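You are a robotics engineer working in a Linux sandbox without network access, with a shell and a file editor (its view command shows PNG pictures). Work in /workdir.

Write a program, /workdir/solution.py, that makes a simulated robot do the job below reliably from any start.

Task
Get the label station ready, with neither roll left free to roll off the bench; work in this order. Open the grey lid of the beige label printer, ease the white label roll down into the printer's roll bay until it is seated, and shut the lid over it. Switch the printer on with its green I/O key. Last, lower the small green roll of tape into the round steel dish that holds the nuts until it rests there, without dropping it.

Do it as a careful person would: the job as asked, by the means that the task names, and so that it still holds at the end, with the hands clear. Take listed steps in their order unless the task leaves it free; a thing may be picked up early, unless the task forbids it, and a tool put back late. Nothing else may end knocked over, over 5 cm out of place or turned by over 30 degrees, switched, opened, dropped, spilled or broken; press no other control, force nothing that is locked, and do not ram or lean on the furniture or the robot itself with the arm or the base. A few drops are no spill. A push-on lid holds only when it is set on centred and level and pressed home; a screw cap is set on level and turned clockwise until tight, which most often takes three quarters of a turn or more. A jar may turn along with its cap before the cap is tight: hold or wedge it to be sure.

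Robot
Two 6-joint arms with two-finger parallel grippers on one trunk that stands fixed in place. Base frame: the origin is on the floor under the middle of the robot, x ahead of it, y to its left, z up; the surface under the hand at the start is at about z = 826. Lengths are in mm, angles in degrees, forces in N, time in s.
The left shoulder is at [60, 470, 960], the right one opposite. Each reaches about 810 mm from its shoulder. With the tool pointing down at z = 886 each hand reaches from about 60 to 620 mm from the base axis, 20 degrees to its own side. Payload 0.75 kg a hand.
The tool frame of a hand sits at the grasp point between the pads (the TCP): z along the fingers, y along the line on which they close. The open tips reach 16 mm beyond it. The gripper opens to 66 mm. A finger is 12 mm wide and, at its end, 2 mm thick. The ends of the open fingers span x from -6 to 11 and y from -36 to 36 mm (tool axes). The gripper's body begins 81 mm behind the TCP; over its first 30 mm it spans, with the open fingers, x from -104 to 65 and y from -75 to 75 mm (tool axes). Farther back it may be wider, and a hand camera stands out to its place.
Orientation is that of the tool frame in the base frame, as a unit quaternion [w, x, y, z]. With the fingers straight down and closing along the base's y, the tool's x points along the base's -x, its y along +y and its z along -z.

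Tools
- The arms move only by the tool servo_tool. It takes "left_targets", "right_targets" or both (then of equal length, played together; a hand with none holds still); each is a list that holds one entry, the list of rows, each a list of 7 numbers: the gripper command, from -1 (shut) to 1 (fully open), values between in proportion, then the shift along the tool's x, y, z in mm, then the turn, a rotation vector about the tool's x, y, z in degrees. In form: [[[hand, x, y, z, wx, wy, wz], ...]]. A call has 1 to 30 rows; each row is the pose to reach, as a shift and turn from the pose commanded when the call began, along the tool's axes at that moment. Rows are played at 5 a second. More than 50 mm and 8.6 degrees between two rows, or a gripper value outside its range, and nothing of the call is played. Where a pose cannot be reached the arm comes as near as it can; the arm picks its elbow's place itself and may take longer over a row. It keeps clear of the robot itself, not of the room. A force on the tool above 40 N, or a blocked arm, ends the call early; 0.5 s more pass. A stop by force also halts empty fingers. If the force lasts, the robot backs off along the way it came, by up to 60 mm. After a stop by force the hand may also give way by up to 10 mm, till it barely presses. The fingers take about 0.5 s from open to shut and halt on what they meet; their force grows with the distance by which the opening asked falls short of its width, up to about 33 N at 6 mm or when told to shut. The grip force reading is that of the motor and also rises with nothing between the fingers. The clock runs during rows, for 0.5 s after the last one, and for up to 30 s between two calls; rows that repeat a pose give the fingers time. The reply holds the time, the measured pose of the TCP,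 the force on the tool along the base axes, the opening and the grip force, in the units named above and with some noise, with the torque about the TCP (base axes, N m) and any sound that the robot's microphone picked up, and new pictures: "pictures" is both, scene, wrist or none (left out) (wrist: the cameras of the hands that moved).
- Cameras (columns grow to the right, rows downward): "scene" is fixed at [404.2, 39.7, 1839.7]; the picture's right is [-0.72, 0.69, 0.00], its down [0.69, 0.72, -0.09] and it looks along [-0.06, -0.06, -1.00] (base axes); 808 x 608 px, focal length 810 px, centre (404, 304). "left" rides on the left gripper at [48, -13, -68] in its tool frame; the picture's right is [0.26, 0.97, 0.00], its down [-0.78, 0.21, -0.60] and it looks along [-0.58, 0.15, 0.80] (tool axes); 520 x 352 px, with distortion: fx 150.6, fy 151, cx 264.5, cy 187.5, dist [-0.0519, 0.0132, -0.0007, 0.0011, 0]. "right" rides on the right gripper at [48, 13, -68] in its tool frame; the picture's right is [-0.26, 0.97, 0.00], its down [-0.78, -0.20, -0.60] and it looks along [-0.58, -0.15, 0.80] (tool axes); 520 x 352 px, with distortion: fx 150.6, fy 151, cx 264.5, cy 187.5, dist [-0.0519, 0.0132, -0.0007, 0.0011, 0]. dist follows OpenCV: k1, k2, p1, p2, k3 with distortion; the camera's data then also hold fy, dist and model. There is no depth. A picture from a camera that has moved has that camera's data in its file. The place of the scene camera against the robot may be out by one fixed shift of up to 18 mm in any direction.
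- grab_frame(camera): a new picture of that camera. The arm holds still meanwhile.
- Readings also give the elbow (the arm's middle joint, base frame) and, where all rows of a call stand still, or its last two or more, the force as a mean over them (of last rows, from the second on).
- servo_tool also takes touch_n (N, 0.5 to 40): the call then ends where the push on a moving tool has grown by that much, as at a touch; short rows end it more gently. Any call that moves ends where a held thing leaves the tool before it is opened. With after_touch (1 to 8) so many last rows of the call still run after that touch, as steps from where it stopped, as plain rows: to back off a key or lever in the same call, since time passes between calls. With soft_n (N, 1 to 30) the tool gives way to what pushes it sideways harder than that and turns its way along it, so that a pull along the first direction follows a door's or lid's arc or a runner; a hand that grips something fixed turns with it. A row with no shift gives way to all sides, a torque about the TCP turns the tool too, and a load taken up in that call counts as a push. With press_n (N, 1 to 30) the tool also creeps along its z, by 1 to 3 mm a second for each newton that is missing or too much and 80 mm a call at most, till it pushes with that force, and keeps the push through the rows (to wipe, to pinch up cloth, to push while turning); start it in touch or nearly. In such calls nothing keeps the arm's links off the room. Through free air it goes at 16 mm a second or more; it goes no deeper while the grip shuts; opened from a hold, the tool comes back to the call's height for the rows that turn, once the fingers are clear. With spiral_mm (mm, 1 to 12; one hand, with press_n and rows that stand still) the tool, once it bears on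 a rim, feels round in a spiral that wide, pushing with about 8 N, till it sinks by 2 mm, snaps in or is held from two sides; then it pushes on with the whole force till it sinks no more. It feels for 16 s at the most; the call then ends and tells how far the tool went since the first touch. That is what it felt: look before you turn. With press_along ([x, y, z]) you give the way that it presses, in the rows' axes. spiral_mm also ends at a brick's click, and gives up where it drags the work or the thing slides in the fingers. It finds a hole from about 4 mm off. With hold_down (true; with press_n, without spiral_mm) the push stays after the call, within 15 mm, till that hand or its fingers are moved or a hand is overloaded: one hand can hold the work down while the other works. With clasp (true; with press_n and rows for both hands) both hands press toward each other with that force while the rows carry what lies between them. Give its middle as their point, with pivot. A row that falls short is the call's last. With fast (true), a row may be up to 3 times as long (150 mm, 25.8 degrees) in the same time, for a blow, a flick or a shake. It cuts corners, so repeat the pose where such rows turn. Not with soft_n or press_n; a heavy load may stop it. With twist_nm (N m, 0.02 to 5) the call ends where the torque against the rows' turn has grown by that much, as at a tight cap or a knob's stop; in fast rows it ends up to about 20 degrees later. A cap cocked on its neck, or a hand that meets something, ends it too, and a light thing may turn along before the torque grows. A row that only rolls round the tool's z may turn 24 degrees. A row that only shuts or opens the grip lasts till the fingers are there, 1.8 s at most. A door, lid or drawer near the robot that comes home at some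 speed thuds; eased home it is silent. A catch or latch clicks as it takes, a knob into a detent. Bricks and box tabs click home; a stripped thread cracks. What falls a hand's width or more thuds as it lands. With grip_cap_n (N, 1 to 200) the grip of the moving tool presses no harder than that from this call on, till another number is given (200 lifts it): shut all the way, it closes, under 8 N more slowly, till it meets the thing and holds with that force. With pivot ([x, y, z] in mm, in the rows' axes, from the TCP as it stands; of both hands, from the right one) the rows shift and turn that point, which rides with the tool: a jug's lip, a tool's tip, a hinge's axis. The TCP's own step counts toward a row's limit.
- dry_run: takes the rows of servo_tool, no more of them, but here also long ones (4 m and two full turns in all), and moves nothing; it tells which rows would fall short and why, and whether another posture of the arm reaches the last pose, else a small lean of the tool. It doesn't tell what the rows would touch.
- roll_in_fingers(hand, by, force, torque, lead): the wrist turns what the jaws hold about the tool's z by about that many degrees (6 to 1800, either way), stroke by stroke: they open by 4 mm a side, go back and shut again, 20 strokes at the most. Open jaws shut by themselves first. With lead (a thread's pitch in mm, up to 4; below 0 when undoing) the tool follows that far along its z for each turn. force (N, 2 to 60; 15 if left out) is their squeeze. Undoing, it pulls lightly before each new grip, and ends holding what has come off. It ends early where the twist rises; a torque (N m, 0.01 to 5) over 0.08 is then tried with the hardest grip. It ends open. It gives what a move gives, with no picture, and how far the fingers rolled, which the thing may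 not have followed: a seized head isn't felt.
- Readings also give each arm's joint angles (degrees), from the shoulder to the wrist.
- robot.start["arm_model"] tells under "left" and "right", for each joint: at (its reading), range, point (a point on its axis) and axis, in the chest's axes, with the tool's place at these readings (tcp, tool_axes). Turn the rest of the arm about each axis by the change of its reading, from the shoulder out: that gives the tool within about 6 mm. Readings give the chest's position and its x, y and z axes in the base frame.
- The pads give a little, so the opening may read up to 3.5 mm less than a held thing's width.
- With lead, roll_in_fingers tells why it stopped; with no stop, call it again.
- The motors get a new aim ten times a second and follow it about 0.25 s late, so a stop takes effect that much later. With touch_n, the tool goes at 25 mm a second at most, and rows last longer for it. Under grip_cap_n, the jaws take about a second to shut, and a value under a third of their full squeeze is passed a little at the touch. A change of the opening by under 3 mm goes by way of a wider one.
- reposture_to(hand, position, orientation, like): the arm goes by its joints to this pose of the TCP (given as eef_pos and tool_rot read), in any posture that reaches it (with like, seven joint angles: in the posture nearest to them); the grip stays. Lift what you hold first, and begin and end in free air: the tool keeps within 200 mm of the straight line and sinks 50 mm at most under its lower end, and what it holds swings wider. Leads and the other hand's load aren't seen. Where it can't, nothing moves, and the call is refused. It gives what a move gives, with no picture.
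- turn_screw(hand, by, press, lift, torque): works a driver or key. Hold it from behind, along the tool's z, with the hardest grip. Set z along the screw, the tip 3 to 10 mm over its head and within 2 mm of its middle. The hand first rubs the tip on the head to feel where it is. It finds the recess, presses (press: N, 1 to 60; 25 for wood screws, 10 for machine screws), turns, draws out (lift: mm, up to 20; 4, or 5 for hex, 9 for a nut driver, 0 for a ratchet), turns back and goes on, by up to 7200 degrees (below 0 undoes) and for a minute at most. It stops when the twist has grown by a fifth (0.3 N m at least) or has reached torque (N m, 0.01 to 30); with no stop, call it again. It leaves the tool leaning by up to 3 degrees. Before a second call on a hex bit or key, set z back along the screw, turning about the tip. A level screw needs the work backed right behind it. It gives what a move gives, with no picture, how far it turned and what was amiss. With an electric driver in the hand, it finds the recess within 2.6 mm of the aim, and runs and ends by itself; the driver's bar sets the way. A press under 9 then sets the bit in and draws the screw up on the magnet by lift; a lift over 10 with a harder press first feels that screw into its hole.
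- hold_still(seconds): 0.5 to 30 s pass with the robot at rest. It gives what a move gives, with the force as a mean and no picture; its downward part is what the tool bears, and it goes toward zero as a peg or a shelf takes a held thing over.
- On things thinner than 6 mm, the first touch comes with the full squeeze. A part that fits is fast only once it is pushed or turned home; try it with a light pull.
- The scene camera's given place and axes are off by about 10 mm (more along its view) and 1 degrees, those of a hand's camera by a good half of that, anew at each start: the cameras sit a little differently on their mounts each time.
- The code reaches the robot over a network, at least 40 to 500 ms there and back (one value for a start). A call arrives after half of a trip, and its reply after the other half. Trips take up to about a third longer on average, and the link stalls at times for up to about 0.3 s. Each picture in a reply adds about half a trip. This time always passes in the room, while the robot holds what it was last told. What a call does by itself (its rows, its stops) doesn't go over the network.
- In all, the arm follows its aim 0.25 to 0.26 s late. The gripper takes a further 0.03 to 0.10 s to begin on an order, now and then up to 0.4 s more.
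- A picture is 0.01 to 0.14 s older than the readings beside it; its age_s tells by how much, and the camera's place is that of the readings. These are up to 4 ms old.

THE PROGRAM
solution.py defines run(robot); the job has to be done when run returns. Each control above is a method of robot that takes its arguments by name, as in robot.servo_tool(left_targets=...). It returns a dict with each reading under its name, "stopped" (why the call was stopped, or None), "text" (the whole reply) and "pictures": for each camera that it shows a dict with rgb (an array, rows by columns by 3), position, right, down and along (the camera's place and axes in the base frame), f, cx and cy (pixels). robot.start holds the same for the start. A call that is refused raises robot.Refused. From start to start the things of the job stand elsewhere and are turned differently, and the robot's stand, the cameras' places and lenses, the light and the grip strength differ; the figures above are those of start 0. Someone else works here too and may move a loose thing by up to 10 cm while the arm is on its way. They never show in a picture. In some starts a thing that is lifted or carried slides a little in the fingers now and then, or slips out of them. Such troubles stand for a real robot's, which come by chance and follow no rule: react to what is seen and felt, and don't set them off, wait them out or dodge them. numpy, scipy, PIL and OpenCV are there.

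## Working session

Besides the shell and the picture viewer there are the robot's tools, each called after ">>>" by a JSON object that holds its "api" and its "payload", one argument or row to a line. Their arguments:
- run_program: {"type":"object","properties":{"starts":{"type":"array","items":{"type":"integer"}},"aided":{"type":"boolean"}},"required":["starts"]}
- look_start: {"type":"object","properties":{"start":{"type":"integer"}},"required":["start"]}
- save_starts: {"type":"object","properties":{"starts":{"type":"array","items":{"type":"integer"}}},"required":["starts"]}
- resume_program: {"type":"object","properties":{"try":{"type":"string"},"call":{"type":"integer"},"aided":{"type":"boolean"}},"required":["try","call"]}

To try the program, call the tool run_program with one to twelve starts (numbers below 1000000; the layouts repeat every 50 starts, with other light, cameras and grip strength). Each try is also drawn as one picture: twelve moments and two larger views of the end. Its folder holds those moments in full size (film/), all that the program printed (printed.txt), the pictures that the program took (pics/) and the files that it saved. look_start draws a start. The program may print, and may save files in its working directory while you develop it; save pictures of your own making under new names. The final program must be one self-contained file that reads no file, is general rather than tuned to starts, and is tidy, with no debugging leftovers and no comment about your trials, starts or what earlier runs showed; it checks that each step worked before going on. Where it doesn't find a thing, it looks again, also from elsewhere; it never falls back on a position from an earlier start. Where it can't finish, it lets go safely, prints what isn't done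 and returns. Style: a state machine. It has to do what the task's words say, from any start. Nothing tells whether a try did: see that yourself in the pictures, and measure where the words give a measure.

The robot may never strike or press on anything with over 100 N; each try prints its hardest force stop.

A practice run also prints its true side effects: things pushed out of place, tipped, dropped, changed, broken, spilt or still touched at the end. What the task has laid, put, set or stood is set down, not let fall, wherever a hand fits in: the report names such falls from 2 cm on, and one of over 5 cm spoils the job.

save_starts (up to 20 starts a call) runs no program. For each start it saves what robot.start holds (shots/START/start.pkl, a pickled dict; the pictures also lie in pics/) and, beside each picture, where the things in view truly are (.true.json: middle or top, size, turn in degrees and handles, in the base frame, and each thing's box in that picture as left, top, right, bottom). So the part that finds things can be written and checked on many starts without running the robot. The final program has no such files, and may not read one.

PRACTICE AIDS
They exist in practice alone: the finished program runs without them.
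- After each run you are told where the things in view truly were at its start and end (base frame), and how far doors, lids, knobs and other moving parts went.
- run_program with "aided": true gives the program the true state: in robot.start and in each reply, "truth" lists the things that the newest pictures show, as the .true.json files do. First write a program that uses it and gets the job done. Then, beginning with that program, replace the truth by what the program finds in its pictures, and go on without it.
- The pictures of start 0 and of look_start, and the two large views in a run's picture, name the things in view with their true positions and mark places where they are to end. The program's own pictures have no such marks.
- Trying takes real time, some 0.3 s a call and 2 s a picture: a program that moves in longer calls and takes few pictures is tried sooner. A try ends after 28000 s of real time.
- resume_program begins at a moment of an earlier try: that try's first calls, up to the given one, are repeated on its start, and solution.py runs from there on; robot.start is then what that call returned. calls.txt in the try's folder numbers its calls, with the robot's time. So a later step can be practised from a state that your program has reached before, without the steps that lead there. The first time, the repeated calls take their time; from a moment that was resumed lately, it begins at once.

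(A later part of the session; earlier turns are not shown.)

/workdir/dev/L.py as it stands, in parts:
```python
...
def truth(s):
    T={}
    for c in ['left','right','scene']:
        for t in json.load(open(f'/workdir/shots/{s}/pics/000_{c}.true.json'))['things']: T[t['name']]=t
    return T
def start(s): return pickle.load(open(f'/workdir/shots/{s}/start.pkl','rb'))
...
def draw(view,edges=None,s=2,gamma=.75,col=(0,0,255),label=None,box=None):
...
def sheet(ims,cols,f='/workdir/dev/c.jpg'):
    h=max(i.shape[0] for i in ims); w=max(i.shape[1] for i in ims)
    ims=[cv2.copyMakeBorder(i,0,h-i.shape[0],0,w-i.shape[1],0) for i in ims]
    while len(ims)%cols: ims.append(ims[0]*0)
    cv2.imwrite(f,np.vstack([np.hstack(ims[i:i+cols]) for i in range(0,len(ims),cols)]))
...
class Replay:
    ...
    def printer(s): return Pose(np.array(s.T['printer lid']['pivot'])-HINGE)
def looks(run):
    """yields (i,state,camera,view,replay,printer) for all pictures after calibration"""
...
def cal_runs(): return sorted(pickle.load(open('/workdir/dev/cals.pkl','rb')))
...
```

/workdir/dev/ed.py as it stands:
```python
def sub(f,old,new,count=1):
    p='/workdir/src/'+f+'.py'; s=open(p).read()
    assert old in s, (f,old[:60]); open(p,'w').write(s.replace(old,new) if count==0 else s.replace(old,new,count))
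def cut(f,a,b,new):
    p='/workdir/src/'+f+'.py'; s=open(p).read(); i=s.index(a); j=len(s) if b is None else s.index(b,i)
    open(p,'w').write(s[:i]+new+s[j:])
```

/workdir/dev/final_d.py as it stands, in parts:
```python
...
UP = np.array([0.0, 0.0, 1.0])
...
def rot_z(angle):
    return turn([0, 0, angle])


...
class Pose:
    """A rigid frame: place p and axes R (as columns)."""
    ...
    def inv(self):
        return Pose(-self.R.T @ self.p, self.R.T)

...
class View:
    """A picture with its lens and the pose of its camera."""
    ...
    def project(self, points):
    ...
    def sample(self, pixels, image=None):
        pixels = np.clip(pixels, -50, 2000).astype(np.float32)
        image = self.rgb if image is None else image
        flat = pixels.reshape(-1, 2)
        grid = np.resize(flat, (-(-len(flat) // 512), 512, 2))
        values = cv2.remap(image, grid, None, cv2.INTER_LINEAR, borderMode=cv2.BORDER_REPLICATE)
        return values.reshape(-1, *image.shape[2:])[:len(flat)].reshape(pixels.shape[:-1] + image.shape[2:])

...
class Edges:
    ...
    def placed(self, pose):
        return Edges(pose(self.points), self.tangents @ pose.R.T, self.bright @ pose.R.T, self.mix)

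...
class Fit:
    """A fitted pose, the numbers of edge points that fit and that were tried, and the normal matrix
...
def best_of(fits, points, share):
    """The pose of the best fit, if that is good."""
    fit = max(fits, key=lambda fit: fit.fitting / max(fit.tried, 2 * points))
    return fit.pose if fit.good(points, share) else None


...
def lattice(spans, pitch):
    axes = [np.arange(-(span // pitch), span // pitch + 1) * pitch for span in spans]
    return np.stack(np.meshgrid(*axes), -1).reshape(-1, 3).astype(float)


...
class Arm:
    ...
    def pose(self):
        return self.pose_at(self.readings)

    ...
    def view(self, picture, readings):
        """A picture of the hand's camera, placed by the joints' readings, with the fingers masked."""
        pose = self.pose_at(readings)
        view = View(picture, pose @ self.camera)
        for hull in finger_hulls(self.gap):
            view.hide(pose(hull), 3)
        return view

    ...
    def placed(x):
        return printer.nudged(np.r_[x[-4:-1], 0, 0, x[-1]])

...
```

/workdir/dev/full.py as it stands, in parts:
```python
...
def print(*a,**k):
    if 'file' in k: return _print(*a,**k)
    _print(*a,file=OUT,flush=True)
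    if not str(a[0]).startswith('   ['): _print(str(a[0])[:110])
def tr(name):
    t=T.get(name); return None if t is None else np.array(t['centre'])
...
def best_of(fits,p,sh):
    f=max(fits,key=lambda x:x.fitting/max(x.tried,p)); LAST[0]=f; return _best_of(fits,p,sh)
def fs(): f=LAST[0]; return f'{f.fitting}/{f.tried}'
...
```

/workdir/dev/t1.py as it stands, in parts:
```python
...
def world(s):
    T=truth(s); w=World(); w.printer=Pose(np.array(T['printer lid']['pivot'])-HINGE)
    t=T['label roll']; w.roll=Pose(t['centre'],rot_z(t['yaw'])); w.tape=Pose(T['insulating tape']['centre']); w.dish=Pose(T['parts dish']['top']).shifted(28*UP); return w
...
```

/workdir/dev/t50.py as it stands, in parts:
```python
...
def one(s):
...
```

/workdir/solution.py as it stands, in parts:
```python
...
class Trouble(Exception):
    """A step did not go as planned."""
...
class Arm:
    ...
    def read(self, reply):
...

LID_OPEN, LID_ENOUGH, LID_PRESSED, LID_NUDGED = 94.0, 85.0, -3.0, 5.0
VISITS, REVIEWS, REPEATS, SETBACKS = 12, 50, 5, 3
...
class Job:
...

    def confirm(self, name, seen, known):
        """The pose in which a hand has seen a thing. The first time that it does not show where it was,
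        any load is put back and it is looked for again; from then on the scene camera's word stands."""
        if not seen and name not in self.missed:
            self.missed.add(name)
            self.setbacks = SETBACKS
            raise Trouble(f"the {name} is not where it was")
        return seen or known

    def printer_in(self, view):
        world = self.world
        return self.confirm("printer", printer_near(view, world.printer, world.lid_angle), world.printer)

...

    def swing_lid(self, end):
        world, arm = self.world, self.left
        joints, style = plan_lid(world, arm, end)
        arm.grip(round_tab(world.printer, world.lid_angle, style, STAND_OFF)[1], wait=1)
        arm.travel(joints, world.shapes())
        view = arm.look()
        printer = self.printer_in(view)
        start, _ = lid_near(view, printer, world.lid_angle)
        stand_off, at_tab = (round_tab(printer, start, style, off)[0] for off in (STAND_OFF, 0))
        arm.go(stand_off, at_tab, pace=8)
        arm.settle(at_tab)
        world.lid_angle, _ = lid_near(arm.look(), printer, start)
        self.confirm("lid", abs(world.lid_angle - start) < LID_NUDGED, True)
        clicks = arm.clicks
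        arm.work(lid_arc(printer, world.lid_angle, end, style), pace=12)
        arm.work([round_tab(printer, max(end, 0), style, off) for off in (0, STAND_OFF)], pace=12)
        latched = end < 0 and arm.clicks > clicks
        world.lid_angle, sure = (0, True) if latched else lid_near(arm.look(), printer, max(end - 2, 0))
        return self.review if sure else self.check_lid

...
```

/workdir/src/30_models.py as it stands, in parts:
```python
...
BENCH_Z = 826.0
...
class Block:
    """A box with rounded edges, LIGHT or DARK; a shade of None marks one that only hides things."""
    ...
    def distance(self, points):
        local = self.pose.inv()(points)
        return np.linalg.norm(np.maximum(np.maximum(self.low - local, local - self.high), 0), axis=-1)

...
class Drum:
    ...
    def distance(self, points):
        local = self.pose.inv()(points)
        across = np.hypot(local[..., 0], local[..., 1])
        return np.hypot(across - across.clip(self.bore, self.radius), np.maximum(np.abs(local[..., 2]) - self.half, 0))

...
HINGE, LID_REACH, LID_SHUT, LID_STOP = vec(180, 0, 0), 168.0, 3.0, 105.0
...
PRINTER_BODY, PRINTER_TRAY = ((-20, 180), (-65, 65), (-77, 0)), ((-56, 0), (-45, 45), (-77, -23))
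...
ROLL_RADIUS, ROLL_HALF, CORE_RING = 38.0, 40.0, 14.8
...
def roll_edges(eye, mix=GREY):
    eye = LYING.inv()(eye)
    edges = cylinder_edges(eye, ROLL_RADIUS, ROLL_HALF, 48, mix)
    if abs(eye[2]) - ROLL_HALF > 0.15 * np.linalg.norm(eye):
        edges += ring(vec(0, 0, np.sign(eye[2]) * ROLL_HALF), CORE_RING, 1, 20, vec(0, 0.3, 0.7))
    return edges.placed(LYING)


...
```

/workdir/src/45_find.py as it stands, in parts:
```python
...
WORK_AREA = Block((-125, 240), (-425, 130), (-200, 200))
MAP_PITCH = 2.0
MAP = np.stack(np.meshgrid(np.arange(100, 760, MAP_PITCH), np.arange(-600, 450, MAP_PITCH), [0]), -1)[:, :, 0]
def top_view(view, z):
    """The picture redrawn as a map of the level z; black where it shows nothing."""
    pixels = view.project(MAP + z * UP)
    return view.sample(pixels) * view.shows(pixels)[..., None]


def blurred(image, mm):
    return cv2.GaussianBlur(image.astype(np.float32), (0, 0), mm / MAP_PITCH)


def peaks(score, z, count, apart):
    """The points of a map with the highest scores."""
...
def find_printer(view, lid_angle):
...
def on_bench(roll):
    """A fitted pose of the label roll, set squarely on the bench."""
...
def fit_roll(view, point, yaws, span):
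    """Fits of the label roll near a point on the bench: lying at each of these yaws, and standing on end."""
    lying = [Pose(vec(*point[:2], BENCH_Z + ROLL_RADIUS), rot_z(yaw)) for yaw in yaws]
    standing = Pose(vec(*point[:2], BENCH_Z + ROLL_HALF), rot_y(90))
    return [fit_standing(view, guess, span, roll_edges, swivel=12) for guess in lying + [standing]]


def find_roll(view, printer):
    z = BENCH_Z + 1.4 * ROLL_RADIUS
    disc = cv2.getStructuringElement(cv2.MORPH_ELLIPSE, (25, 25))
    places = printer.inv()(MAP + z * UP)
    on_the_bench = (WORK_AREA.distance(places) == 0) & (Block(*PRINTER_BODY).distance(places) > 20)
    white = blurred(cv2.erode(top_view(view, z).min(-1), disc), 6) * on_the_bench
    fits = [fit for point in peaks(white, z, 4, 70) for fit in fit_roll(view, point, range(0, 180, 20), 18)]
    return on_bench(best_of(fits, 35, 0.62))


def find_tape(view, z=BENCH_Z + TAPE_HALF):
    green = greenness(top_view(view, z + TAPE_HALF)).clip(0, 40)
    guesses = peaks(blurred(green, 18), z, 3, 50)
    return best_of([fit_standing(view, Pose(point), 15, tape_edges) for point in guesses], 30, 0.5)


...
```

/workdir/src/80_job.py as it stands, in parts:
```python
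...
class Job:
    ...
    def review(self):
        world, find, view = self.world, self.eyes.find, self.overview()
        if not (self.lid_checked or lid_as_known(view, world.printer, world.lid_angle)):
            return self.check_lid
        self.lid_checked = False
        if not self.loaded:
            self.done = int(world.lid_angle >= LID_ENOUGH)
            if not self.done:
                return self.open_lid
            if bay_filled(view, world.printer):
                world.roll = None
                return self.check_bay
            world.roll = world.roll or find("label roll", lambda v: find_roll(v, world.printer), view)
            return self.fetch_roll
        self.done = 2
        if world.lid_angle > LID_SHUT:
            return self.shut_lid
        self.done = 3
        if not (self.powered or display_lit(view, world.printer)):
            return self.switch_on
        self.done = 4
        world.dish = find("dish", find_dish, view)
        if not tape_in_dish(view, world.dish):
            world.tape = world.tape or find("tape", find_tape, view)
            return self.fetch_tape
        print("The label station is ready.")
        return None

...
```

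```bash
cd /workdir && for s in 3030 13 9 62 42; do echo "#### $s"; grep -E "^(--|==|next|TROUBLE|printer|  lid near|  work)" runs/048_start$s/diag.txt | grep -v "^== find" | sed -E 's/ roll \[.*//; s/np.float64//; s/np.True_/T/; s/np.False_/F/' | awk '/^--/{printf "\n%s ",$3; next} /^==/{printf "%s ",$2; next} /lid near/{printf "| %s%s true %s ",$3,$4,$NF; next} /work/{next} {printf "| %s ",$0}'; echo; done
```

```text
#### 3030

0 open_lid | ((0.0),T) true -0.0 | ((0.0),T) true -0.0 | ((91.0),T) true 91.6 | next review | printer [417.0, 145.0, 864.0] -90.0 lid 91.6 
0 shut_lid | ((91.0),T) true 91.6 | ((91.0),T) true 91.9 | next review | printer [417.0, 145.0, 864.0] -90.0 lid -0.0 
0 open_lid | (np.int64(0),T) true -0.0 | (np.int64(0),T) true -0.0 | ((91.0),T) true 92.1 | next review | printer [417.0, 145.0, 864.0] -90.0 lid 92.1 
-3 shut_lid | ((92.0),T) true 92.1 | ((92.0),T) true 92.5 | next review | printer [417.0, 145.0, 864.0] -90.0 lid -0.0 
0 open_lid | (np.int64(0),T) true -0.0 | (np.int64(0),T) true -0.0 | ((91.0),T) true 92.6 | next review | printer [417.0, 145.0, 864.0] -90.0 lid 92.6 
3 shut_lid | ((93.0),T) true 92.6 | ((93.0),T) true 94.0 | next review | printer [417.0, 145.0, 864.0] -90.0 lid -0.0 
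0 open_lid | (np.int64(0),T) true -0.0 | (np.int64(0),T) true -0.0 | ((92.0),T) true 92.3 | next review | printer [417.0, 145.0, 864.0] -90.0 lid 92.3 
-5 shut_lid | ((92.0),T) true 92.3 | ((92.0),T) true 92.9 | TROUBLE the lid is not where it was recover | printer [417.0, 145.0, 864.0] -90.0 lid 93.0 
#### 13

0 open_lid | ((0.0),T) true -0.0 | ((0.0),T) true -0.0 | ((91.0),T) true 93.1 | next review | printer [367.0, 145.0, 864.0] -90.0 lid 93.1 
0 shut_lid | ((93.0),T) true 93.1 | ((94.0),T) true 94.7 | next review | printer [367.0, 145.0, 864.0] -90.0 lid -0.0 
0 open_lid | (np.int64(0),T) true -0.0 | (np.int64(0),T) true -0.0 | ((92.0),T) true 93.0 | next review | printer [367.0, 145.0, 864.0] -90.0 lid 93.0 
-3 shut_lid | ((93.0),T) true 93.0 | ((91.0),T) true 92.2 | next review | printer [367.0, 145.0, 864.0] -90.0 lid -0.0 
0 open_lid | (np.int64(0),T) true -0.0 | (np.int64(0),T) true -0.0 | ((91.0),T) true 92.4 | next review | printer [367.0, 145.0, 864.0] -90.0 lid 92.4 
3 shut_lid | ((93.0),T) true 92.4 | ((95.0),T) true 93.8 | next review | printer [367.0, 145.0, 864.0] -90.0 lid -0.0 
0 open_lid | (np.int64(0),T) true -0.0 | (np.int64(0),T) true -0.0 | ((90.0),T) true 92.5 | next review | printer [367.0, 145.0, 864.0] -90.0 lid 92.5 
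-5 shut_lid | ((92.0),T) true 92.5 | ((94.0),F) true 93.7 | TROUBLE the lid is not where it was recover | printer [367.0, 145.0, 864.0] -90.0 lid 93.8 
#### 9

0 open_lid | ((0.0),T) true -0.0 | ((1.0),T) true -0.0 | ((92.0),T) true 91.1 | next review | printer [417.0, 45.0, 864.0] -90.0 lid 91.1 
0 shut_lid | ((90.0),T) true 91.1 | ((91.0),T) true 91.8 | next review | printer [417.0, 45.0, 864.0] -90.0 lid -0.0 
0 open_lid | (np.int64(0),T) true -0.0 | (np.int64(0),T) true -0.0 | ((92.0),T) true 91.3 | next review | printer [417.0, 45.0, 864.0] -90.0 lid 91.3 
-3 shut_lid | ((91.0),T) true 91.3 | ((91.0),T) true 92.0 | next review | printer [417.0, 45.0, 864.0] -90.0 lid -0.0 
0 open_lid | (np.int64(0),T) true -0.0 | (np.int64(0),T) true -0.0 | ((92.0),T) true 91.9 | next review | printer [417.0, 45.0, 864.0] -90.0 lid 91.9 
3 shut_lid | ((91.0),T) true 91.9 | ((93.0),T) true 93.0 | next review | printer [417.0, 45.0, 864.0] -90.0 lid -0.0 
0 open_lid | (np.int64(0),T) true -0.0 | (np.int64(0),T) true -0.0 | ((93.0),T) true 92.0 | next review | printer [417.0, 45.0, 864.0] -90.0 lid 92.0 
-5 shut_lid | ((91.0),T) true 92.0 | ((91.0),T) true 92.2 | TROUBLE the lid is not where it was recover | printer [417.0, 45.0, 864.0] -90.0 lid 92.2 
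#### 62

0 open_lid | ((0.0),T) true -0.0 | ((0.0),T) true -0.0 | ((90.0),F) true 91.6 | next check_lid | printer [467.0, 145.0, 864.0] -90.0 lid 91.6 
0 shut_lid | ((92.0),T) true 91.6 | ((93.0),T) true 92.1 | next review | printer [467.0, 145.0, 864.0] -90.0 lid -0.0 
0 open_lid | (np.int64(0),T) true -0.0 | (np.int64(0),T) true -0.0 | ((92.0),T) true 92.7 | next review | printer [467.0, 145.0, 864.0] -90.0 lid 92.7 
-3 shut_lid | ((92.0),T) true 92.7 | ((93.0),T) true 93.3 | next review | printer [467.0, 145.0, 864.0] -90.0 lid -0.0 
0 open_lid | (np.int64(0),T) true -0.0 | (np.int64(0),T) true -0.0 | ((92.0),T) true 92.9 | next review | printer [467.0, 145.0, 864.0] -90.0 lid 92.9 
3 shut_lid | ((94.0),T) true 92.9 | ((95.0),T) true 93.8 | next review | printer [467.0, 145.0, 864.0] -90.0 lid -0.0 
0 open_lid | (np.int64(0),T) true -0.0 | (np.int64(0),T) true -0.0 | ((94.0),T) true 93.2 | next review | printer [467.0, 145.0, 864.0] -90.0 lid 93.2 
-5 shut_lid | ((94.0),T) true 93.2 | ((94.0),T) true 94.4 | TROUBLE the lid is not where it was recover | printer [467.0, 145.0, 864.0] -90.0 lid 94.8 
#### 42

0 open_lid | ((0.0),T) true -0.0 | ((0.0),T) true -0.0 | ((93.0),T) true 93.0 | next review | printer [367.0, 45.0, 864.0] -90.0 lid 93.0 
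0 shut_lid | ((92.0),T) true 93.0 | ((93.0),T) true 93.6 | next review | printer [367.0, 45.0, 864.0] -90.0 lid -0.0 
0 open_lid | (np.int64(0),T) true -0.0 | (np.int64(0),T) true -0.0 | ((92.0),T) true 92.5 | next review | printer [367.0, 45.0, 864.0] -90.0 lid 92.5 
-3 shut_lid | ((92.0),T) true 92.5 | ((92.0),T) true 92.8 | next review | printer [367.0, 45.0, 864.0] -90.0 lid -0.0 
0 open_lid | (np.int64(0),T) true -0.0 | (np.int64(0),T) true -0.0 | ((94.0),T) true 92.6 | next review | printer [367.0, 45.0, 864.0] -90.0 lid 92.6 
3 shut_lid | ((92.0),T) true 92.6 | ((93.0),T) true 92.5 | next review | printer [367.0, 45.0, 864.0] -90.0 lid -0.0 
0 open_lid | (np.int64(0),T) true -0.0 | (np.int64(0),T) true -0.0 | ((93.0),T) true 92.3 | next review | printer [367.0, 45.0, 864.0] -90.0 lid 92.3 
-5 shut_lid | ((93.0),T) true 92.3 | ((92.0),T) true 92.6 | next review | printer [367.0, 45.0, 864.0] -90.0 lid -0.0 
```

```bash
cd /workdir && python - <<'E'
exec(open('dev/ed.py').read())
cut('80_job','    def confirm(self','    def printer_in(','''    def doubt(self, name):
        """The first time that a thing does not show where it was, any load is put back and it is looked
        for again; from then on the work goes ahead."""
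        if name not in self.missed:
            self.missed.add(name)
            self.setbacks = SETBACKS
            raise Trouble(f"the {name} is not where it was")

    def confirm(self, name, seen, known):
        """The pose in which a hand has seen a thing, or else the known one."""
        if not seen:
            self.doubt(name)
        return seen or known

''')
sub('80_job','''        self.confirm("lid", abs(world.lid_angle - start) < LID_NUDGED, True)
''','''        if abs(world.lid_angle - start) > LID_NUDGED:
            self.doubt("lid")
''')
sub('80_job','''    def swing_lid(self, end):
''','''    def swing_lid(self, end):
        """Brings the spread fingers round the lid's tab, sees that it is between them, and leads it along its arc."""
''')
sub('80_job','LID_NUDGED = 94.0, 85.0, -3.0, 5.0','LID_NUDGED = 94.0, 85.0, -3.0, 4.0')
E
cat src/*.py > solution.py; python dev/lint.py; sed -n '/def swing_lid/,/def open_lid/p' solution.py; cat dev/t50.py | head -40; (time python dev/t50.py) 2>&1 | tail -25
```

```text
unused top ['run'] twice []
unused methods []
unused attrs set()
dish_edges unused {'_eye'} shadows 
undefined set()
blank runs []
    def swing_lid(self, end):
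        """Brings the spread fingers round the lid's tab, sees that it is between them, and leads it along its arc."""
        world, arm = self.world, self.left
        joints, style = plan_lid(world, arm, end)
        arm.grip(round_tab(world.printer, world.lid_angle, style, STAND_OFF)[1], wait=1)
        arm.travel(joints, world.shapes())
        view = arm.look()
        printer = self.printer_in(view)
        start, _ = lid_near(view, printer, world.lid_angle)
        stand_off, at_tab = (round_tab(printer, start, style, off)[0] for off in (STAND_OFF, 0))
        arm.go(stand_off, at_tab, pace=8)
        arm.settle(at_tab)
        world.lid_angle, _ = lid_near(arm.look(), printer, start)
        if abs(world.lid_angle - start) > LID_NUDGED:
            self.doubt("lid")
        clicks = arm.clicks
        arm.work(lid_arc(printer, world.lid_angle, end, style), pace=12)
        arm.work([round_tab(printer, max(end, 0), style, off) for off in (0, STAND_OFF)], pace=12)
        latched = end < 0 and arm.clicks > clicks
        world.lid_angle, sure = (0, True) if latched else lid_near(arm.look(), printer, max(end - 2, 0))
        return self.review if sure else self.check_lid

    def open_lid(self):
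exec(open('dev/L.py').read())
import time
from multiprocessing import Pool
cv2.setNumThreads(1)
_b=best_of
def best_of(f,p,sh):
    r=sorted([round(x.fitting/max(x.tried,p),2) for x in f])[::-1]; info.append(r[:4]); return _b(f,p,sh)
def ratio(view, printer, centre, spans):
    part, panel = (patch(view, printer @ Pose(at), size) for at, size in ((centre, spans), (vec(-14, 0, -1), (1, 50))))
    return round(float(np.median(part)/np.median(panel)),2)
def one(s):
    global info; info=[]
    T=truth(s); v=View(start(s)['pictures']['scene']); t=time.time(); TP=Pose(np.array(T['printer lid']['pivot'])-HINGE)
    P=find_printer(v,0)
    o=f'{s} P {None if P is None else np.round(TP.step_to(P)[[0,1,2,5]])} {info[-1][:2]}'
    if P is not None: v.pose=TP@P.inv()@v.pose
    r=find_roll(v,TP); t_=T['label roll']
    o+=f" | R {None if r is None else (np.round(r.p-t_['centre'])[:2],round((heading(r.R[:,0])-t_['yaw']+90)%180-90))} {info[-1][0]}"
    r=find_tape(v); o+=f" | T {None if r is None else np.round(r.p-T['insulating tape']['centre'])} {info[-1][:2]}"
    r=find_dish(v); o+=f" | D {None if r is None else np.round(r.p-T['parts dish']['top']-28*UP)[:2]} {info[-1][0]}"
    if r is not None:
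        f=fit_standing(v, Pose(r(RESTING_TAPE)), 39, tape_edges, rise=6); o+=f' in {f.fitting}'
    sc=lid_scores(v,TP,np.arange(0,40,2)); ag=np.arange(0,40,2)[sc>sc.max()-.05]
    o+=f" | lid {[ratio(v,TP,vec(100,y,-1),(35,2)) for y in (-54,54)]} {ag.min()}..{ag.max()} lit {display_lit(v,TP)}"
    return o
ss=[int(a) for a in sys.argv[1:]] or sorted(int(d.split('/')[-1]) for d in glob.glob('/workdir/shots/*') if int(d.split('/')[-1])>=100)
with Pool(2) as p: print('\n'.join(p.map(one,ss)))
211 P [-11.  -2.  14.  -0.] [0.98, 0.98] | R (array([1., 0.]), 0) 0.99 | T [ 1. -1. -0.] [0.84, 0.84] | D [0. 0.] 1.0 in 0 | lid [0.43, 0.38] 0..0 lit False
212 P [10. 18. 21. -1.] [0.98, 0.98] | R (array([1., 0.]), 0) 0.91 | T [1. 0. 2.] [1.0, 0.21] | D [0. 1.] 1.0 in 0 | lid [0.41, 0.35] 0..0 lit False
213 P [-30. -13.  11.   0.] [0.97, 0.97] | R (array([0., 0.]), 0) 0.99 | T [1. 1. 2.] [1.0, 1.0] | D [1. 1.] 0.99 in 0 | lid [0.32, 0.36] 0..0 lit False
214 P [  8. -30.  31.   1.] [0.96, 0.96] | R (array([1., 1.]), 0) 0.71 | T [1. 0. 1.] [1.0, 0.21] | D [0. 1.] 1.0 in 0 | lid [0.46, 0.41] 0..0 lit False
215 P [11. 22.  5.  1.] [0.92, 0.92] | R (array([-0.,  1.]), 0) 0.95 | T [-2.  1. -0.] [0.97, 0.97] | D [-1. -1.] 1.0 in 0 | lid [0.56, 0.5] 0..0 lit False
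216 P [-10.  -2.   2.  -1.] [0.98, 0.98] | R (array([ 0., -0.]), 0) 0.9 | T [-1. -1.  0.] [0.95, 0.25] | D [-0.  0.] 1.0 in 0 | lid [0.41, 0.44] 0..0 lit False
217 P [ -1. -16. -17.   1.] [0.91, 0.91] | R (array([0., 2.]), 0) 0.97 | T [-0.  2.  0.] [0.88, 0.88] | D [-1. -0.] 0.96 in 0 | lid [0.39, 0.38] 0..0 lit False
218 P [-28.   3. -13.  -0.] [0.92, 0.92] | R (array([ 1., -1.]), 0) 0.82 | T [1. 0. 2.] [1.0, 1.0] | D [1. 0.] 0.99 in 0 | lid [0.31, 0.35] 0..2 lit False
219 P [20. 29.  2. -0.] [0.96, 0.96] | R (array([1., 0.]), 0) 0.97 | T [2. 0. 1.] [1.0, 1.0] | D [1. 1.] 1.0 in 0 | lid [0.43, 0.38] 0..0 lit False
224 P [11. 18. 19.  0.] [0.91, 0.91] | R (array([0., 1.]), 0) 1.0 | T [1. 0. 1.] [1.0, 0.99] | D [0. 1.] 0.82 in 0 | lid [0.44, 0.3] 0..0 lit False
233 P [-12.   1.  24.  -0.] [0.98, 0.98] | R (array([1., 0.]), 0) 0.81 | T [ 0. -1. -0.] [0.66, 0.09] | D [0. 0.] 1.0 in 0 | lid [0.51, 0.36] 0..0 lit False
234 P [11.  4. 14. -1.] [0.97, 0.97] | R (array([ 1., -0.]), 1) 0.85 | T [ 1. -1. -0.] [0.9, 0.1] | D [1. 0.] 1.0 in 0 | lid [0.47, 0.39] 0..0 lit False
237 P [ 5. -6. 11. -1.] [0.97, 0.97] | R (array([-0.,  1.]), 0) 0.85 | T [-0.  0.  1.] [1.0, 0.16] | D [-0.  0.] 1.0 in 0 | lid [0.46, 0.3] 0..0 lit False
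242 P [10. 27. 26.  0.] [0.93, 0.93] | R (array([-0.,  2.]), 0) 1.0 | T [ 0.  2. -0.] [0.95, 0.94] | D [-0.  1.] 0.9 in 0 | lid [0.43, 0.38] 0..2 lit False
274 P [30.  1. 13. -1.] [0.65, 0.65] | R (array([1., 1.]), 0) 0.96 | T [2. 1. 1.] [1.0, 1.0] | D [1. 1.] 0.81 in 0 | lid [0.35, 0.38] 0..0 lit False
283 P [-6.  5. 18.  1.] [0.99, 0.99] | R (array([1., 0.]), 0) 0.87 | T [ 0. -1.  0.] [0.54, 0.07] | D [0. 0.] 1.0 in 0 | lid [0.43, 0.32] 0..0 lit False
284 P [  9. -12.   7.   0.] [0.97, 0.97] | R (array([ 1., -0.]), 0) 0.9 | T [ 2. -0.  0.] [0.95, 0.49] | D [0. 0.] 1.0 in 0 | lid [0.51, 0.4] 0..4 lit False
287 P [ 3.  7. 22. -1.] [0.96, 0.96] | R (array([1., 0.]), 1) 0.88 | T [ 1. -1.  1.] [1.0, 1.0] | D [1. 0.] 1.0 in 2 | lid [0.43, 0.36] 0..0 lit False
292 P [16.  7. 13.  1.] [0.97, 0.97] | R (array([-0.,  1.]), 0) 1.0 | T [-1.  3.  0.] [0.99, 0.4] | D [-1. -1.] 0.99 in 0 | lid [0.45, 0.46] 0..0 lit False
337 P [ 6.  6.  7. -1.] [0.97, 0.97] | R (array([ 0., -1.]), 1) 0.88 | T [-0. -1.  0.] [0.96, 0.33] | D [-0. -0.] 0.97 in 0 | lid [0.38, 0.3] 0..2 lit False
387 P [14.  4. 31.  0.] [0.97, 0.97] | R (array([1., 1.]), 0) 0.86 | T [1. 1. 2.] [1.0, 0.17] | D [0. 1.] 1.0 in 0 | lid [0.43, 0.32] 0..0 lit False

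real	8m14.546s
user	16m9.237s
sys	0m2.735s
```

```bash
cd /workdir && cat > dev/t93.py <<'E'
exec(open('dev/L.py').read())
from multiprocessing import Pool
cv2.setNumThreads(1)
_b=best_of; info=[None]
def best_of(f,p,sh):
    b=max(f,key=lambda x:x.fitting/max(x.tried,2*p)); far=[x for x in f if np.linalg.norm(x.pose.p-b.pose.p)>45]
    info[0]=(round(b.fitting/max(b.tried,2*p),2),round(max([0]+[x.fitting/max(x.tried,2*p) for x in far]),2)); return _b(f,p,sh)
def f(run):
    out=[]; seen=set()
    try:
        for i,s,cam,v,rp,P in looks(run):
            if cam!='scene' or 'label roll' not in rp.T: continue
            t=rp.T['label roll']; key=(tuple(np.round(np.array(t['centre'])/10)),rp.T['printer lid']['now']>60)
            if t['centre'][2]>868 or t['centre'][2]<850 or key in seen or not key[1]: continue
            seen.add(key); r=find_roll(v,P)
            e=None if r is None else np.round(P.inv()(r.p)-rp.printer().inv()(t['centre']))[:2]
            out.append((run,i,e,*info[0]))
    except Exception as ex: out.append((run,repr(ex),None,0,0))
    return out
with Pool(2) as p: R=sum(p.map(f,cal_runs()),[])
print(len(R),'pictures')
for r in R:
    if r[2] is None or np.abs(r[2]).max()>5 or r[3]<.72 or r[4]>.55: print(r)
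E
time python dev/t93.py
```

```text
96 pictures
('021_start63', 70, None, 0.4, 0.34)
('043_start3021', 75, array([-9.,  1.]), 0.65, 0.45)
real	3m0.055s
user	5m29.029s
sys	0m2.956s
```

```bash
cd /workdir && grep -n -A12 "== review \[6[89]\]" runs/021_start63/diag.txt | cut -c1-170 | head -30; python - <<'E'
exec(open('dev/L.py').read())
for i,s,cam,v,rp,P in looks('021_start63'):
    if i==70:
        t=rp.T['label roll']; print(t); tr=P@rp.printer().inv()@Pose(t['centre'],rot_z(t['yaw']))
        sheet([draw(v,None,1),draw(v,roll_edges(tr.inv()(v.pose.p)).placed(tr),1)],2); break
E
```

```text
{'name': 'label roll', 'centre': [266.0, -28.0, 866.0], 'size': [80.0, 76.0, 76.0], 'yaw': 109.0, 'tilt': 90, 'foot_top_z': [826.0, 906.0]}
```

View /workdir/dev/c.jpg

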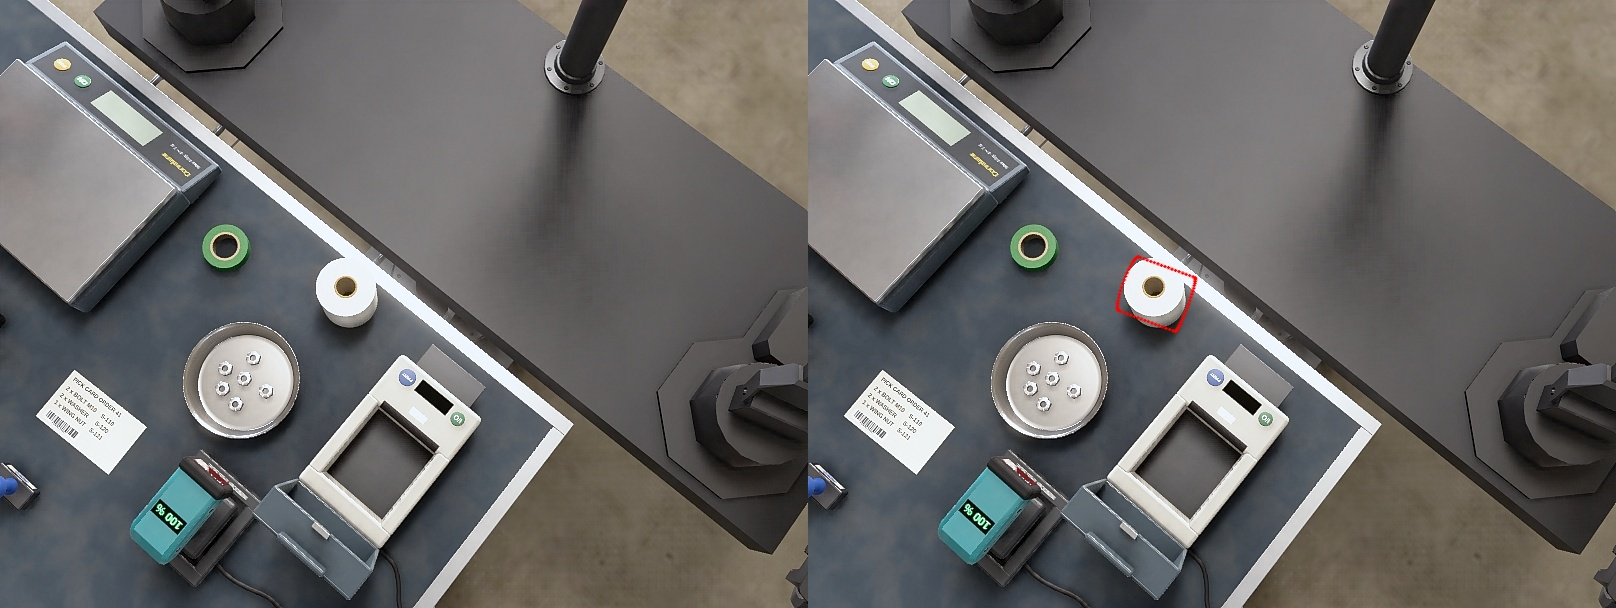

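```bash
cd /workdir && python - <<'E'
exec(open('dev/ed.py').read())
cut('45_find','def find_roll(view','def find_tape(','''def disc(mm):
    return cv2.getStructuringElement(cv2.MORPH_ELLIPSE, (int(mm / MAP_PITCH) | 1,) * 2)


def find_roll(view, printer):
    """Tries the broad white patches on the bench, with any hole as small as the roll's core filled in."""
    z = BENCH_Z + 1.4 * ROLL_RADIUS
    places = printer.inv()(MAP + z * UP)
    on_the_bench = (WORK_AREA.distance(places) == 0) & (Block(*PRINTER_BODY).distance(places) > 20)
    white = top_view(view, z).min(-1)
    points = [point for image in (white, cv2.morphologyEx(white, cv2.MORPH_CLOSE, disc(38)))
              for point in peaks(blurred(cv2.erode(image, disc(50)), 6) * on_the_bench, z, 4, 70)]
    points = [p for k, p in enumerate(points) if all(np.linalg.norm(p - other) > 10 for other in points[:k])]
    fits = [fit for point in points for fit in fit_roll(view, point, range(0, 180, 20), 18)]
    return on_bench(best_of(fits, 35, 0.62))


''')
E
time python dev/t93.py; cat > dev/t94.py <<'E'
exec(open('dev/t93.py').read().split('def f(run)')[0])
def one(s):
    T=truth(s); v=View(start(s)['pictures']['scene']); TP=Pose(np.array(T['printer lid']['pivot'])-HINGE)
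    P=find_printer(v,0)
    if P is None: return s,'no printer',None,0,0
    v.pose=TP@P.inv()@v.pose; r=find_roll(v,TP)
    return (s,0,None if r is None else np.round(r.p-T['label roll']['centre'])[:2],*info[0])
ss=sorted(int(d.split('/')[-1]) for d in glob.glob('/workdir/shots/*'))
with Pool(2) as p: R=p.map(one,ss)
print(len(R),'pictures')
for r in R:
    if r[2] is None or np.abs(r[2]).max()>5 or r[3]<.72 or r[4]>.55: print(r)
E
nohup python dev/t94.py > dev/t94.out 2>&1 &
```

```text
96 pictures
('018_start3', 53, array([ 1., -0.]), 0.85, 0.56)
('021_start58', 45, array([ 1., -0.]), 0.95, 0.69)
('021_start65', 42, array([-1.,  2.]), 1.0, 0.61)
('021_start65', 64, array([-1.,  2.]), 0.99, 0.6)
('043_start3021', 75, array([-9.,  1.]), 0.65, 0.46)
real	4m45.031s
user	8m49.154s
sys	0m2.517s
```

```bash
cd /workdir && cat > dev/t95.py <<'E'
exec(open('dev/L.py').read())
_b=best_of; F=[None]
def best_of(f,p,sh): F[0]=f; return _b(f,p,sh)
ims=[]
for run,k in (('018_start3',53),('021_start58',45),('021_start65',42),('021_start65',64)):
    for i,s,cam,v,rp,P in looks(run):
        if i==k:
            r=find_roll(v,P); x=max([x for x in F[0] if np.linalg.norm(x.pose.p-r.p)>45],key=lambda x:x.fitting/max(x.tried,70))
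            print(run,P.inv()(x.pose.p),x.fitting,x.tried)
            ims.append(draw(v,roll_edges(x.pose.inv()(v.pose.p)).placed(x.pose),1)); break
sheet(ims,2)
E
python dev/t95.py
```

```text
018_start3 [-52.26  -3.37 -38.78] 45 80
021_start58 [-111.52 -427.41  -37.45] 54 78
021_start65 [-122.24  -67.53  -40.  ] 61 100
021_start65 [-122.22  -67.57  -40.11] 60 100
```

View /workdir/dev/c.jpg

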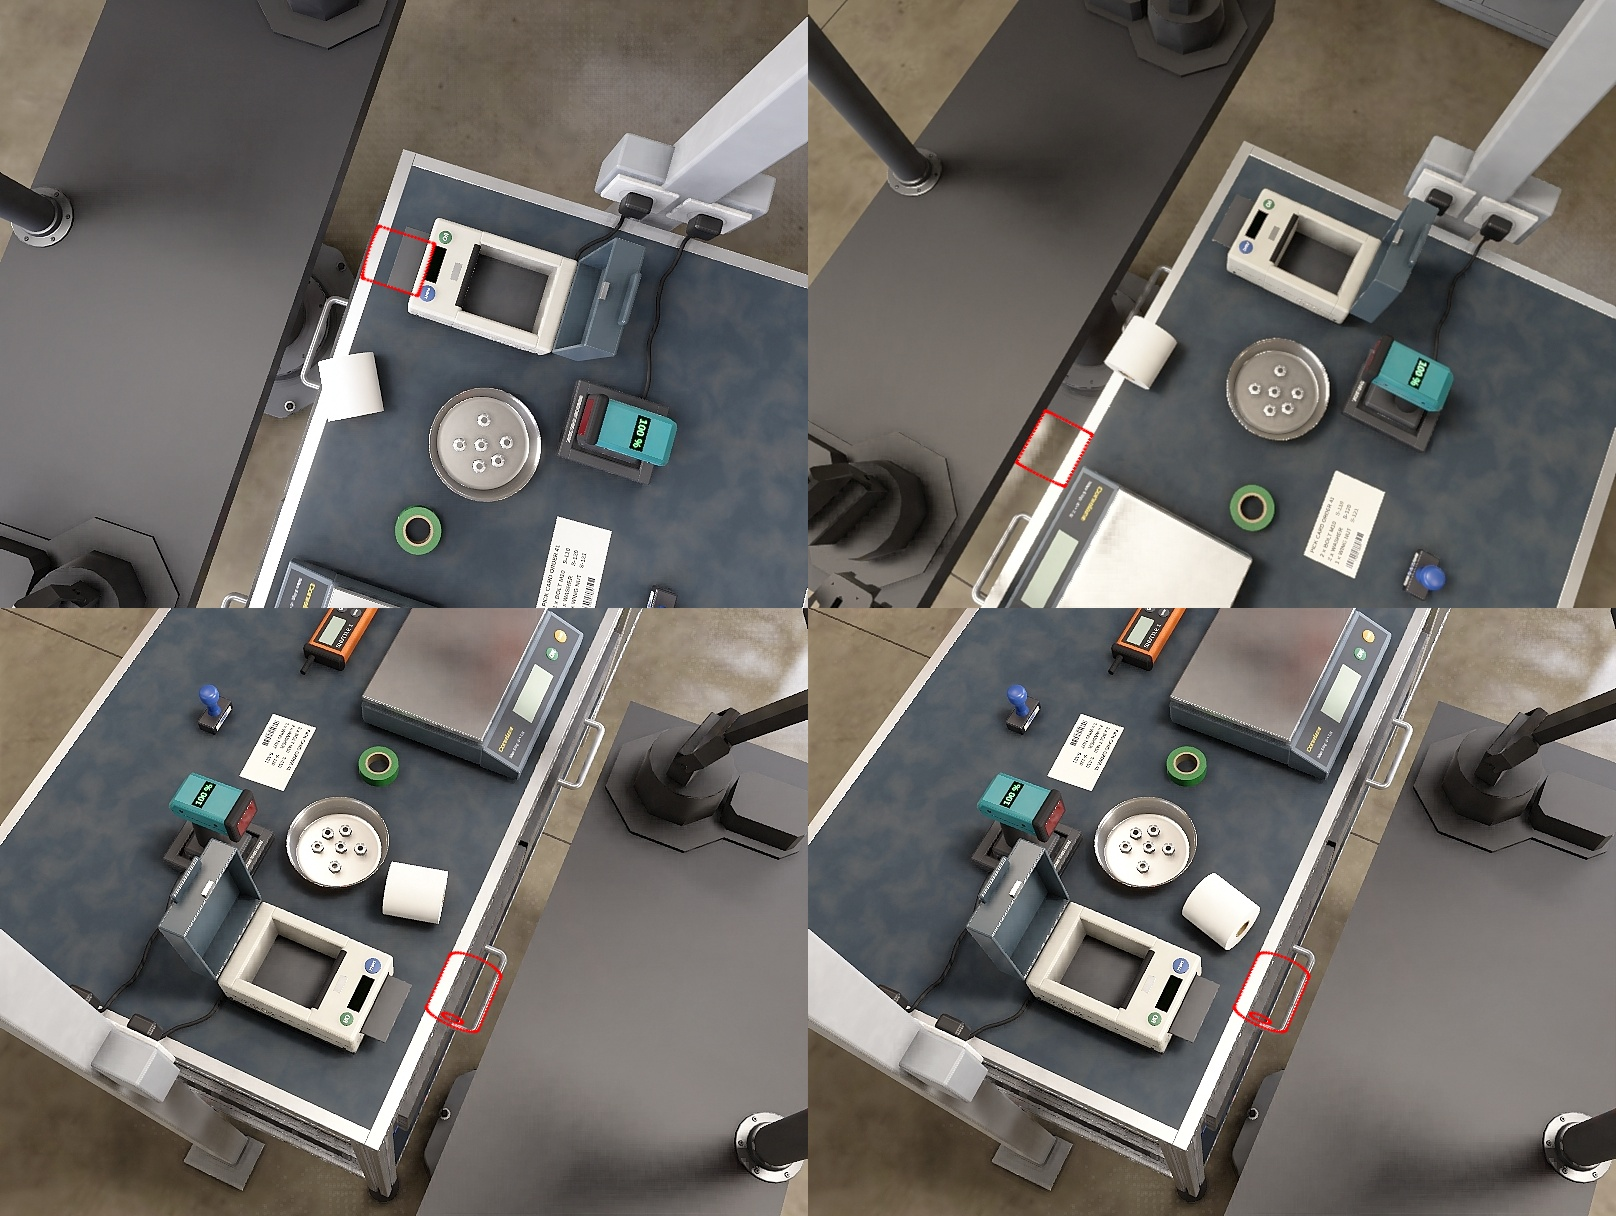

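```bash
cd /workdir && sleep 420; cat dev/t94.out; cat > dev/t96.py <<'E'
exec(open('dev/L.py').read())
from multiprocessing import Pool
cv2.setNumThreads(1)
_b=best_of; F=[None]
def best_of(f,p,sh): F[0]=f; return _b(f,p,sh)
def wh(v,pose): return np.median(v.sample(v.project(pose(lattice((30,24,24),6)))).min(-1))
def f(run):
    out=[]; seen=set(); hands=0
    try:
        for i,s,cam,v,rp,P in looks(run):
            if 'label roll' not in rp.T: continue
            t=rp.T['label roll']
            if t['centre'][2]>868 or t['centre'][2]<850: continue
            ref=np.percentile(v.rgb.min(-1),98)
            if cam!='scene':
                if s=='fetch_roll' and not hands:
                    hands=1; out.append(('hand',run,i,wh(v,P@rp.printer().inv()@Pose(t['centre'],rot_z(t['yaw']))),ref,1))
                continue
            if seen or rp.T['printer lid']['now']<60: continue
            seen.add(1); r=find_roll(v,P)
            out.append(('true',run,i,wh(v,r),ref,1))
            for x in F[0]:
                if np.linalg.norm(x.pose.p-r.p)>55 and x.fitting/max(x.tried,70)>.45: out.append(('false',run,i,wh(v,x.pose),ref,x.fitting/max(x.tried,70)))
    except Exception as ex: print(run,repr(ex))
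    return out
with Pool(2) as p: R=sum(p.map(f,cal_runs()),[])
for k in ('true','hand','false'):
    a=np.array([r[3:] for r in R if r[0]==k]); print(k,len(a),'abs',np.percentile(a[:,0],[0,5,25,50,75,95,100]),'rel',np.percentile(a[:,0]/a[:,1],[0,5,25,50,75,95,100]))
print(sorted({(r[1],round(r[3]/r[4],2),round(r[5],2)) for r in R if r[0]=='false' and r[3]/r[4]>.5}))
E
```

```text
(no output)
```

```bash
cd /workdir && while pgrep -f t94.py >/dev/null; do sleep 5; done; cat dev/t94.out
```

```text
140 pictures
(2, 0, array([1., 0.]), 1.0, 0.56)
(3, 0, None, 0.61, 0.52)
(6, 0, array([ 0., -0.]), 0.81, 0.58)
(15, 0, array([ 1., -0.]), 1.0, 0.61)
(17, 0, array([1., 0.]), 0.69, 0.46)
(110, 0, array([1., 1.]), 0.81, 0.59)
(113, 0, None, 0.49, 0.46)
(117, 0, None, 0.49, 0.38)
(120, 0, array([-1., -1.]), 1.0, 0.57)
(122, 0, None, 0.56, 0.42)
(124, 0, array([0., 0.]), 1.0, 0.71)
(126, 0, None, 0.54, 0.44)
(131, 0, array([-0.,  1.]), 0.9, 0.56)
(135, 0, None, 0.53, 0.45)
(138, 'no printer', None, 0, 0)
(156, 0, array([1., 1.]), 0.75, 0.64)
(167, 'no printer', None, 0, 0)
(170, 0, array([1., 1.]), 0.71, 0.49)
(173, 0, array([ -8., 311.]), 0.62, 0.6)
(181, 0, None, 0.56, 0.47)
(187, 0, None, 0.54, 0.42)
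(189, 0, None, 0.57, 0.53)
(191, 0, array([1., 0.]), 0.84, 0.65)
(203, 0, array([ 0., -0.]), 0.89, 0.61)
(214, 0, array([1., 1.]), 0.71, 0.41)
(216, 0, array([ 0., -0.]), 0.9, 0.56)
(218, 0, array([ 1., -1.]), 0.82, 0.57)
(274, 0, array([1., 1.]), 0.96, 0.65)
(284, 0, array([ 1., -0.]), 0.9, 0.57)
```

```bash
cd /workdir && python dev/t96.py
```

```text
true 56 abs [196.78 207.01 227.2  233.17 246.68 253.43 254.01] rel [0.86 0.89 0.97 1.   1.01 1.05 1.14]
hand 51 abs [ 90.86  93.33 181.89 206.73 245.19 254.48 254.54] rel [0.37 0.4  0.74 0.9  0.98 1.   1.  ]
false 69 abs [ 55.74  68.32  96.85 163.38 190.94 210.01 240.14] rel [0.25 0.28 0.39 0.67 0.77 0.91 1.  ]
[('018_start12', np.float32(0.88), 0.49), ('018_start2', np.float32(0.92), 0.47), ('018_start3', np.float32(0.68), 0.46), ('018_start3', np.float32(0.69), 0.46), ('018_start5', np.float32(0.71), 0.46), ('018_start8', np.float32(0.56), 0.46), ('018_start8', np.float32(0.59), 0.46), ('018_start8', np.float32(0.6), 0.49), ('018_start8', np.float32(0.61), 0.47), ('018_start8', np.float32(0.61), 0.49), ('018_start8', np.float32(0.61), 0.5), ('021_start56', np.float32(0.51), 0.47), ('021_start62', np.float32(0.94), 0.49), ('022_start60', np.float32(0.57), 0.53), ('022_start9', np.float32(0.54), 0.47), ('027_start103', np.float32(0.87), 0.48), ('027_start103', np.float32(0.87), 0.51), ('027_start108', np.float32(0.67), 0.47), ('027_start108', np.float32(0.77), 0.46), ('027_start108', np.float32(0.77), 0.47), ('027_start108', np.float32(0.77), 0.49), ('027_start108', np.float32(0.78), 0.46), ('027_start108', np.float32(0.78), 0.48), ('027_start57', np.float32(0.69), 0.46), ('027_start57', np.float32(0.75), 0.46), ('035_start33', np.float32(0.68), 0.46), ('035_start33', np.float32(0.69), 0.46), ('035_start37', np.float32(1.0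), 0.48), ('039_start37', np.float32(1.0), 0.48), ('039_start57', np.float32(0.7), 0.46), ('040_start103', np.float32(0.87), 0.5), ('040_start103', np.float32(0.87), 0.51), ('040_start108', np.float32(0.67), 0.48), ('040_start108', np.float32(0.73), 0.46), ('040_start108', np.float32(0.73), 0.53), ('040_start108', np.float32(0.74), 0.5), ('040_start108', np.float32(0.75), 0.46), ('040_start108', np.float32(0.77), 0.46), ('040_start108', np.float32(0.77), 0.47), ('040_start108', np.float32(0.77), 0.49), ('043_start3021', np.float32(0.54), 0.46)]
```

```bash
cd /workdir && python - <<'E'
exec(open('dev/ed.py').read())
sub('45_find','''    return on_bench(best_of(fits, 35, 0.62))
''','''    return on_bench(best_of([fit for fit in fits if white_inside(view, fit.pose)], 35, 0.62))
''')
sub('45_find','''def find_roll(view''','''def white_inside(view, roll):
    """Whether the picture is nearly as white within this roll's outline as it is anywhere."""
    inside = view.sample(view.project(roll(lattice((30, 24, 24), 6))))
    return np.median(inside.min(-1)) > 0.68 * np.percentile(view.rgb[::4, ::4].min(-1), 98)


def find_roll(view''')
sub('20_view','''    fit = max(fits, key=lambda fit: fit.fitting / max(fit.tried, 2 * points))
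''','''    fit = max(fits, key=lambda fit: fit.fitting / max(fit.tried, 2 * points), default=Fit(None))
''')
E
sed -i 's/b=max(f,key=lambda x:x.fitting\/max(x.tried,2\*p));/b=max(f,key=lambda x:x.fitting\/max(x.tried,2*p),default=Fit(None));/' dev/t93.py
sed -i 's/f=max(fits,key=lambda x:x.fitting\/max(x.tried,p));/f=max(fits,key=lambda x:x.fitting\/max(x.tried,p),default=Fit(Pose()));/' dev/full.py
cat > dev/t97.py <<'E'
exec(open('dev/t93.py').read().split('def f(run)')[0])
_b2=best_of; F=[None]
def best_of(f,p,sh): F[0]=f; return _b2(f,p,sh)
def one(s):
    T=truth(s); v=View(start(s)['pictures']['scene']); TP=Pose(np.array(T['printer lid']['pivot'])-HINGE)
    P=find_printer(v,0)
    v.pose=TP@P.inv()@v.pose; r=find_roll(v,TP); c=T['label roll']['centre']
    x=max([x for x in F[0] if np.linalg.norm(x.pose.p-c)>45],key=lambda x:x.fitting/max(x.tried,70),default=Fit(Pose()))
    tr=Pose(c,rot_z(T['label roll']['yaw']))
    print(s,None if r is None else np.round(r.p-c)[:2],info[0],TP.inv()(x.pose.p),x.fitting,x.tried,flush=True)
    return cv2.resize(draw(v,[roll_edges(p.inv()(v.pose.p)).placed(p) for p in (x.pose,tr)],1,label=s),None,fx=.5,fy=.5,interpolation=cv2.INTER_AREA)
with Pool(2) as p: sheet(p.map(one,[2,3,6,15,17,110,113,117,122,124,126,135,156,173,181,187,189,191,203,274]),4)
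E
python dev/t97.py
```

```text
15 [ 1. -0.] (1.0, 0.38) [ 125.35 -171.95  -39.24] 30 78
2 [1. 0.] (1.0, 0.49) [ 117.97 -223.65  -38.74] 39 80
17 [1. 0.] (0.69, 0.38) [ 118.43 -220.09  -38.61] 30 80
3 None (0.61, 0.52) [ 112.59 -215.72  -36.96] 52 100
110 [1. 1.] (0.81, 0.48) [ 112.9  -213.32  -36.95] 48 100
6 [ 0. -0.] (0.81, 0) [-355. -145. -903.] 0 0
113 None (0.49, 0.46) [ 128.33 -225.73  -38.85] 39 80
124 [0. 0.] (1.0, 0.42) [ -53.55 -296.56  -38.87] 34 80
117 None (0.49, 0) [ 124.63 -232.44  -38.61] 39 80
126 None (0.54, 0) [-305.  -95. -903.] 0 0
122 None (0.56, 0.42) [ 100.47 -206.86  -39.35] 34 80
135 None (0.53, 0.17) [ 260.61 -337.48  -38.77] 14 80
156 [1. 1.] (0.75, 0) [-355. -145. -903.] 0 0
187 None (0.54, 0.38) [ 159.19 -195.01  -38.95] 30 78
173 None (0.6, 0) [-305.  -45. -903.] 0 0
189 None (0.57, 0.53) [ 110.96 -212.47  -37.14] 53 100
181 None (0.56, 0) [ 118.33 -220.6   -37.01] 56 100
191 [1. 0.] (0.84, 0.42) [ 118.64 -218.78  -38.74] 34 80
203 [ 0. -0.] (0.89, 0) [-355.  -95. -903.] 0 0
274 [1. 1.] (0.96, 0) [-355. -145. -903.] 0 0
```

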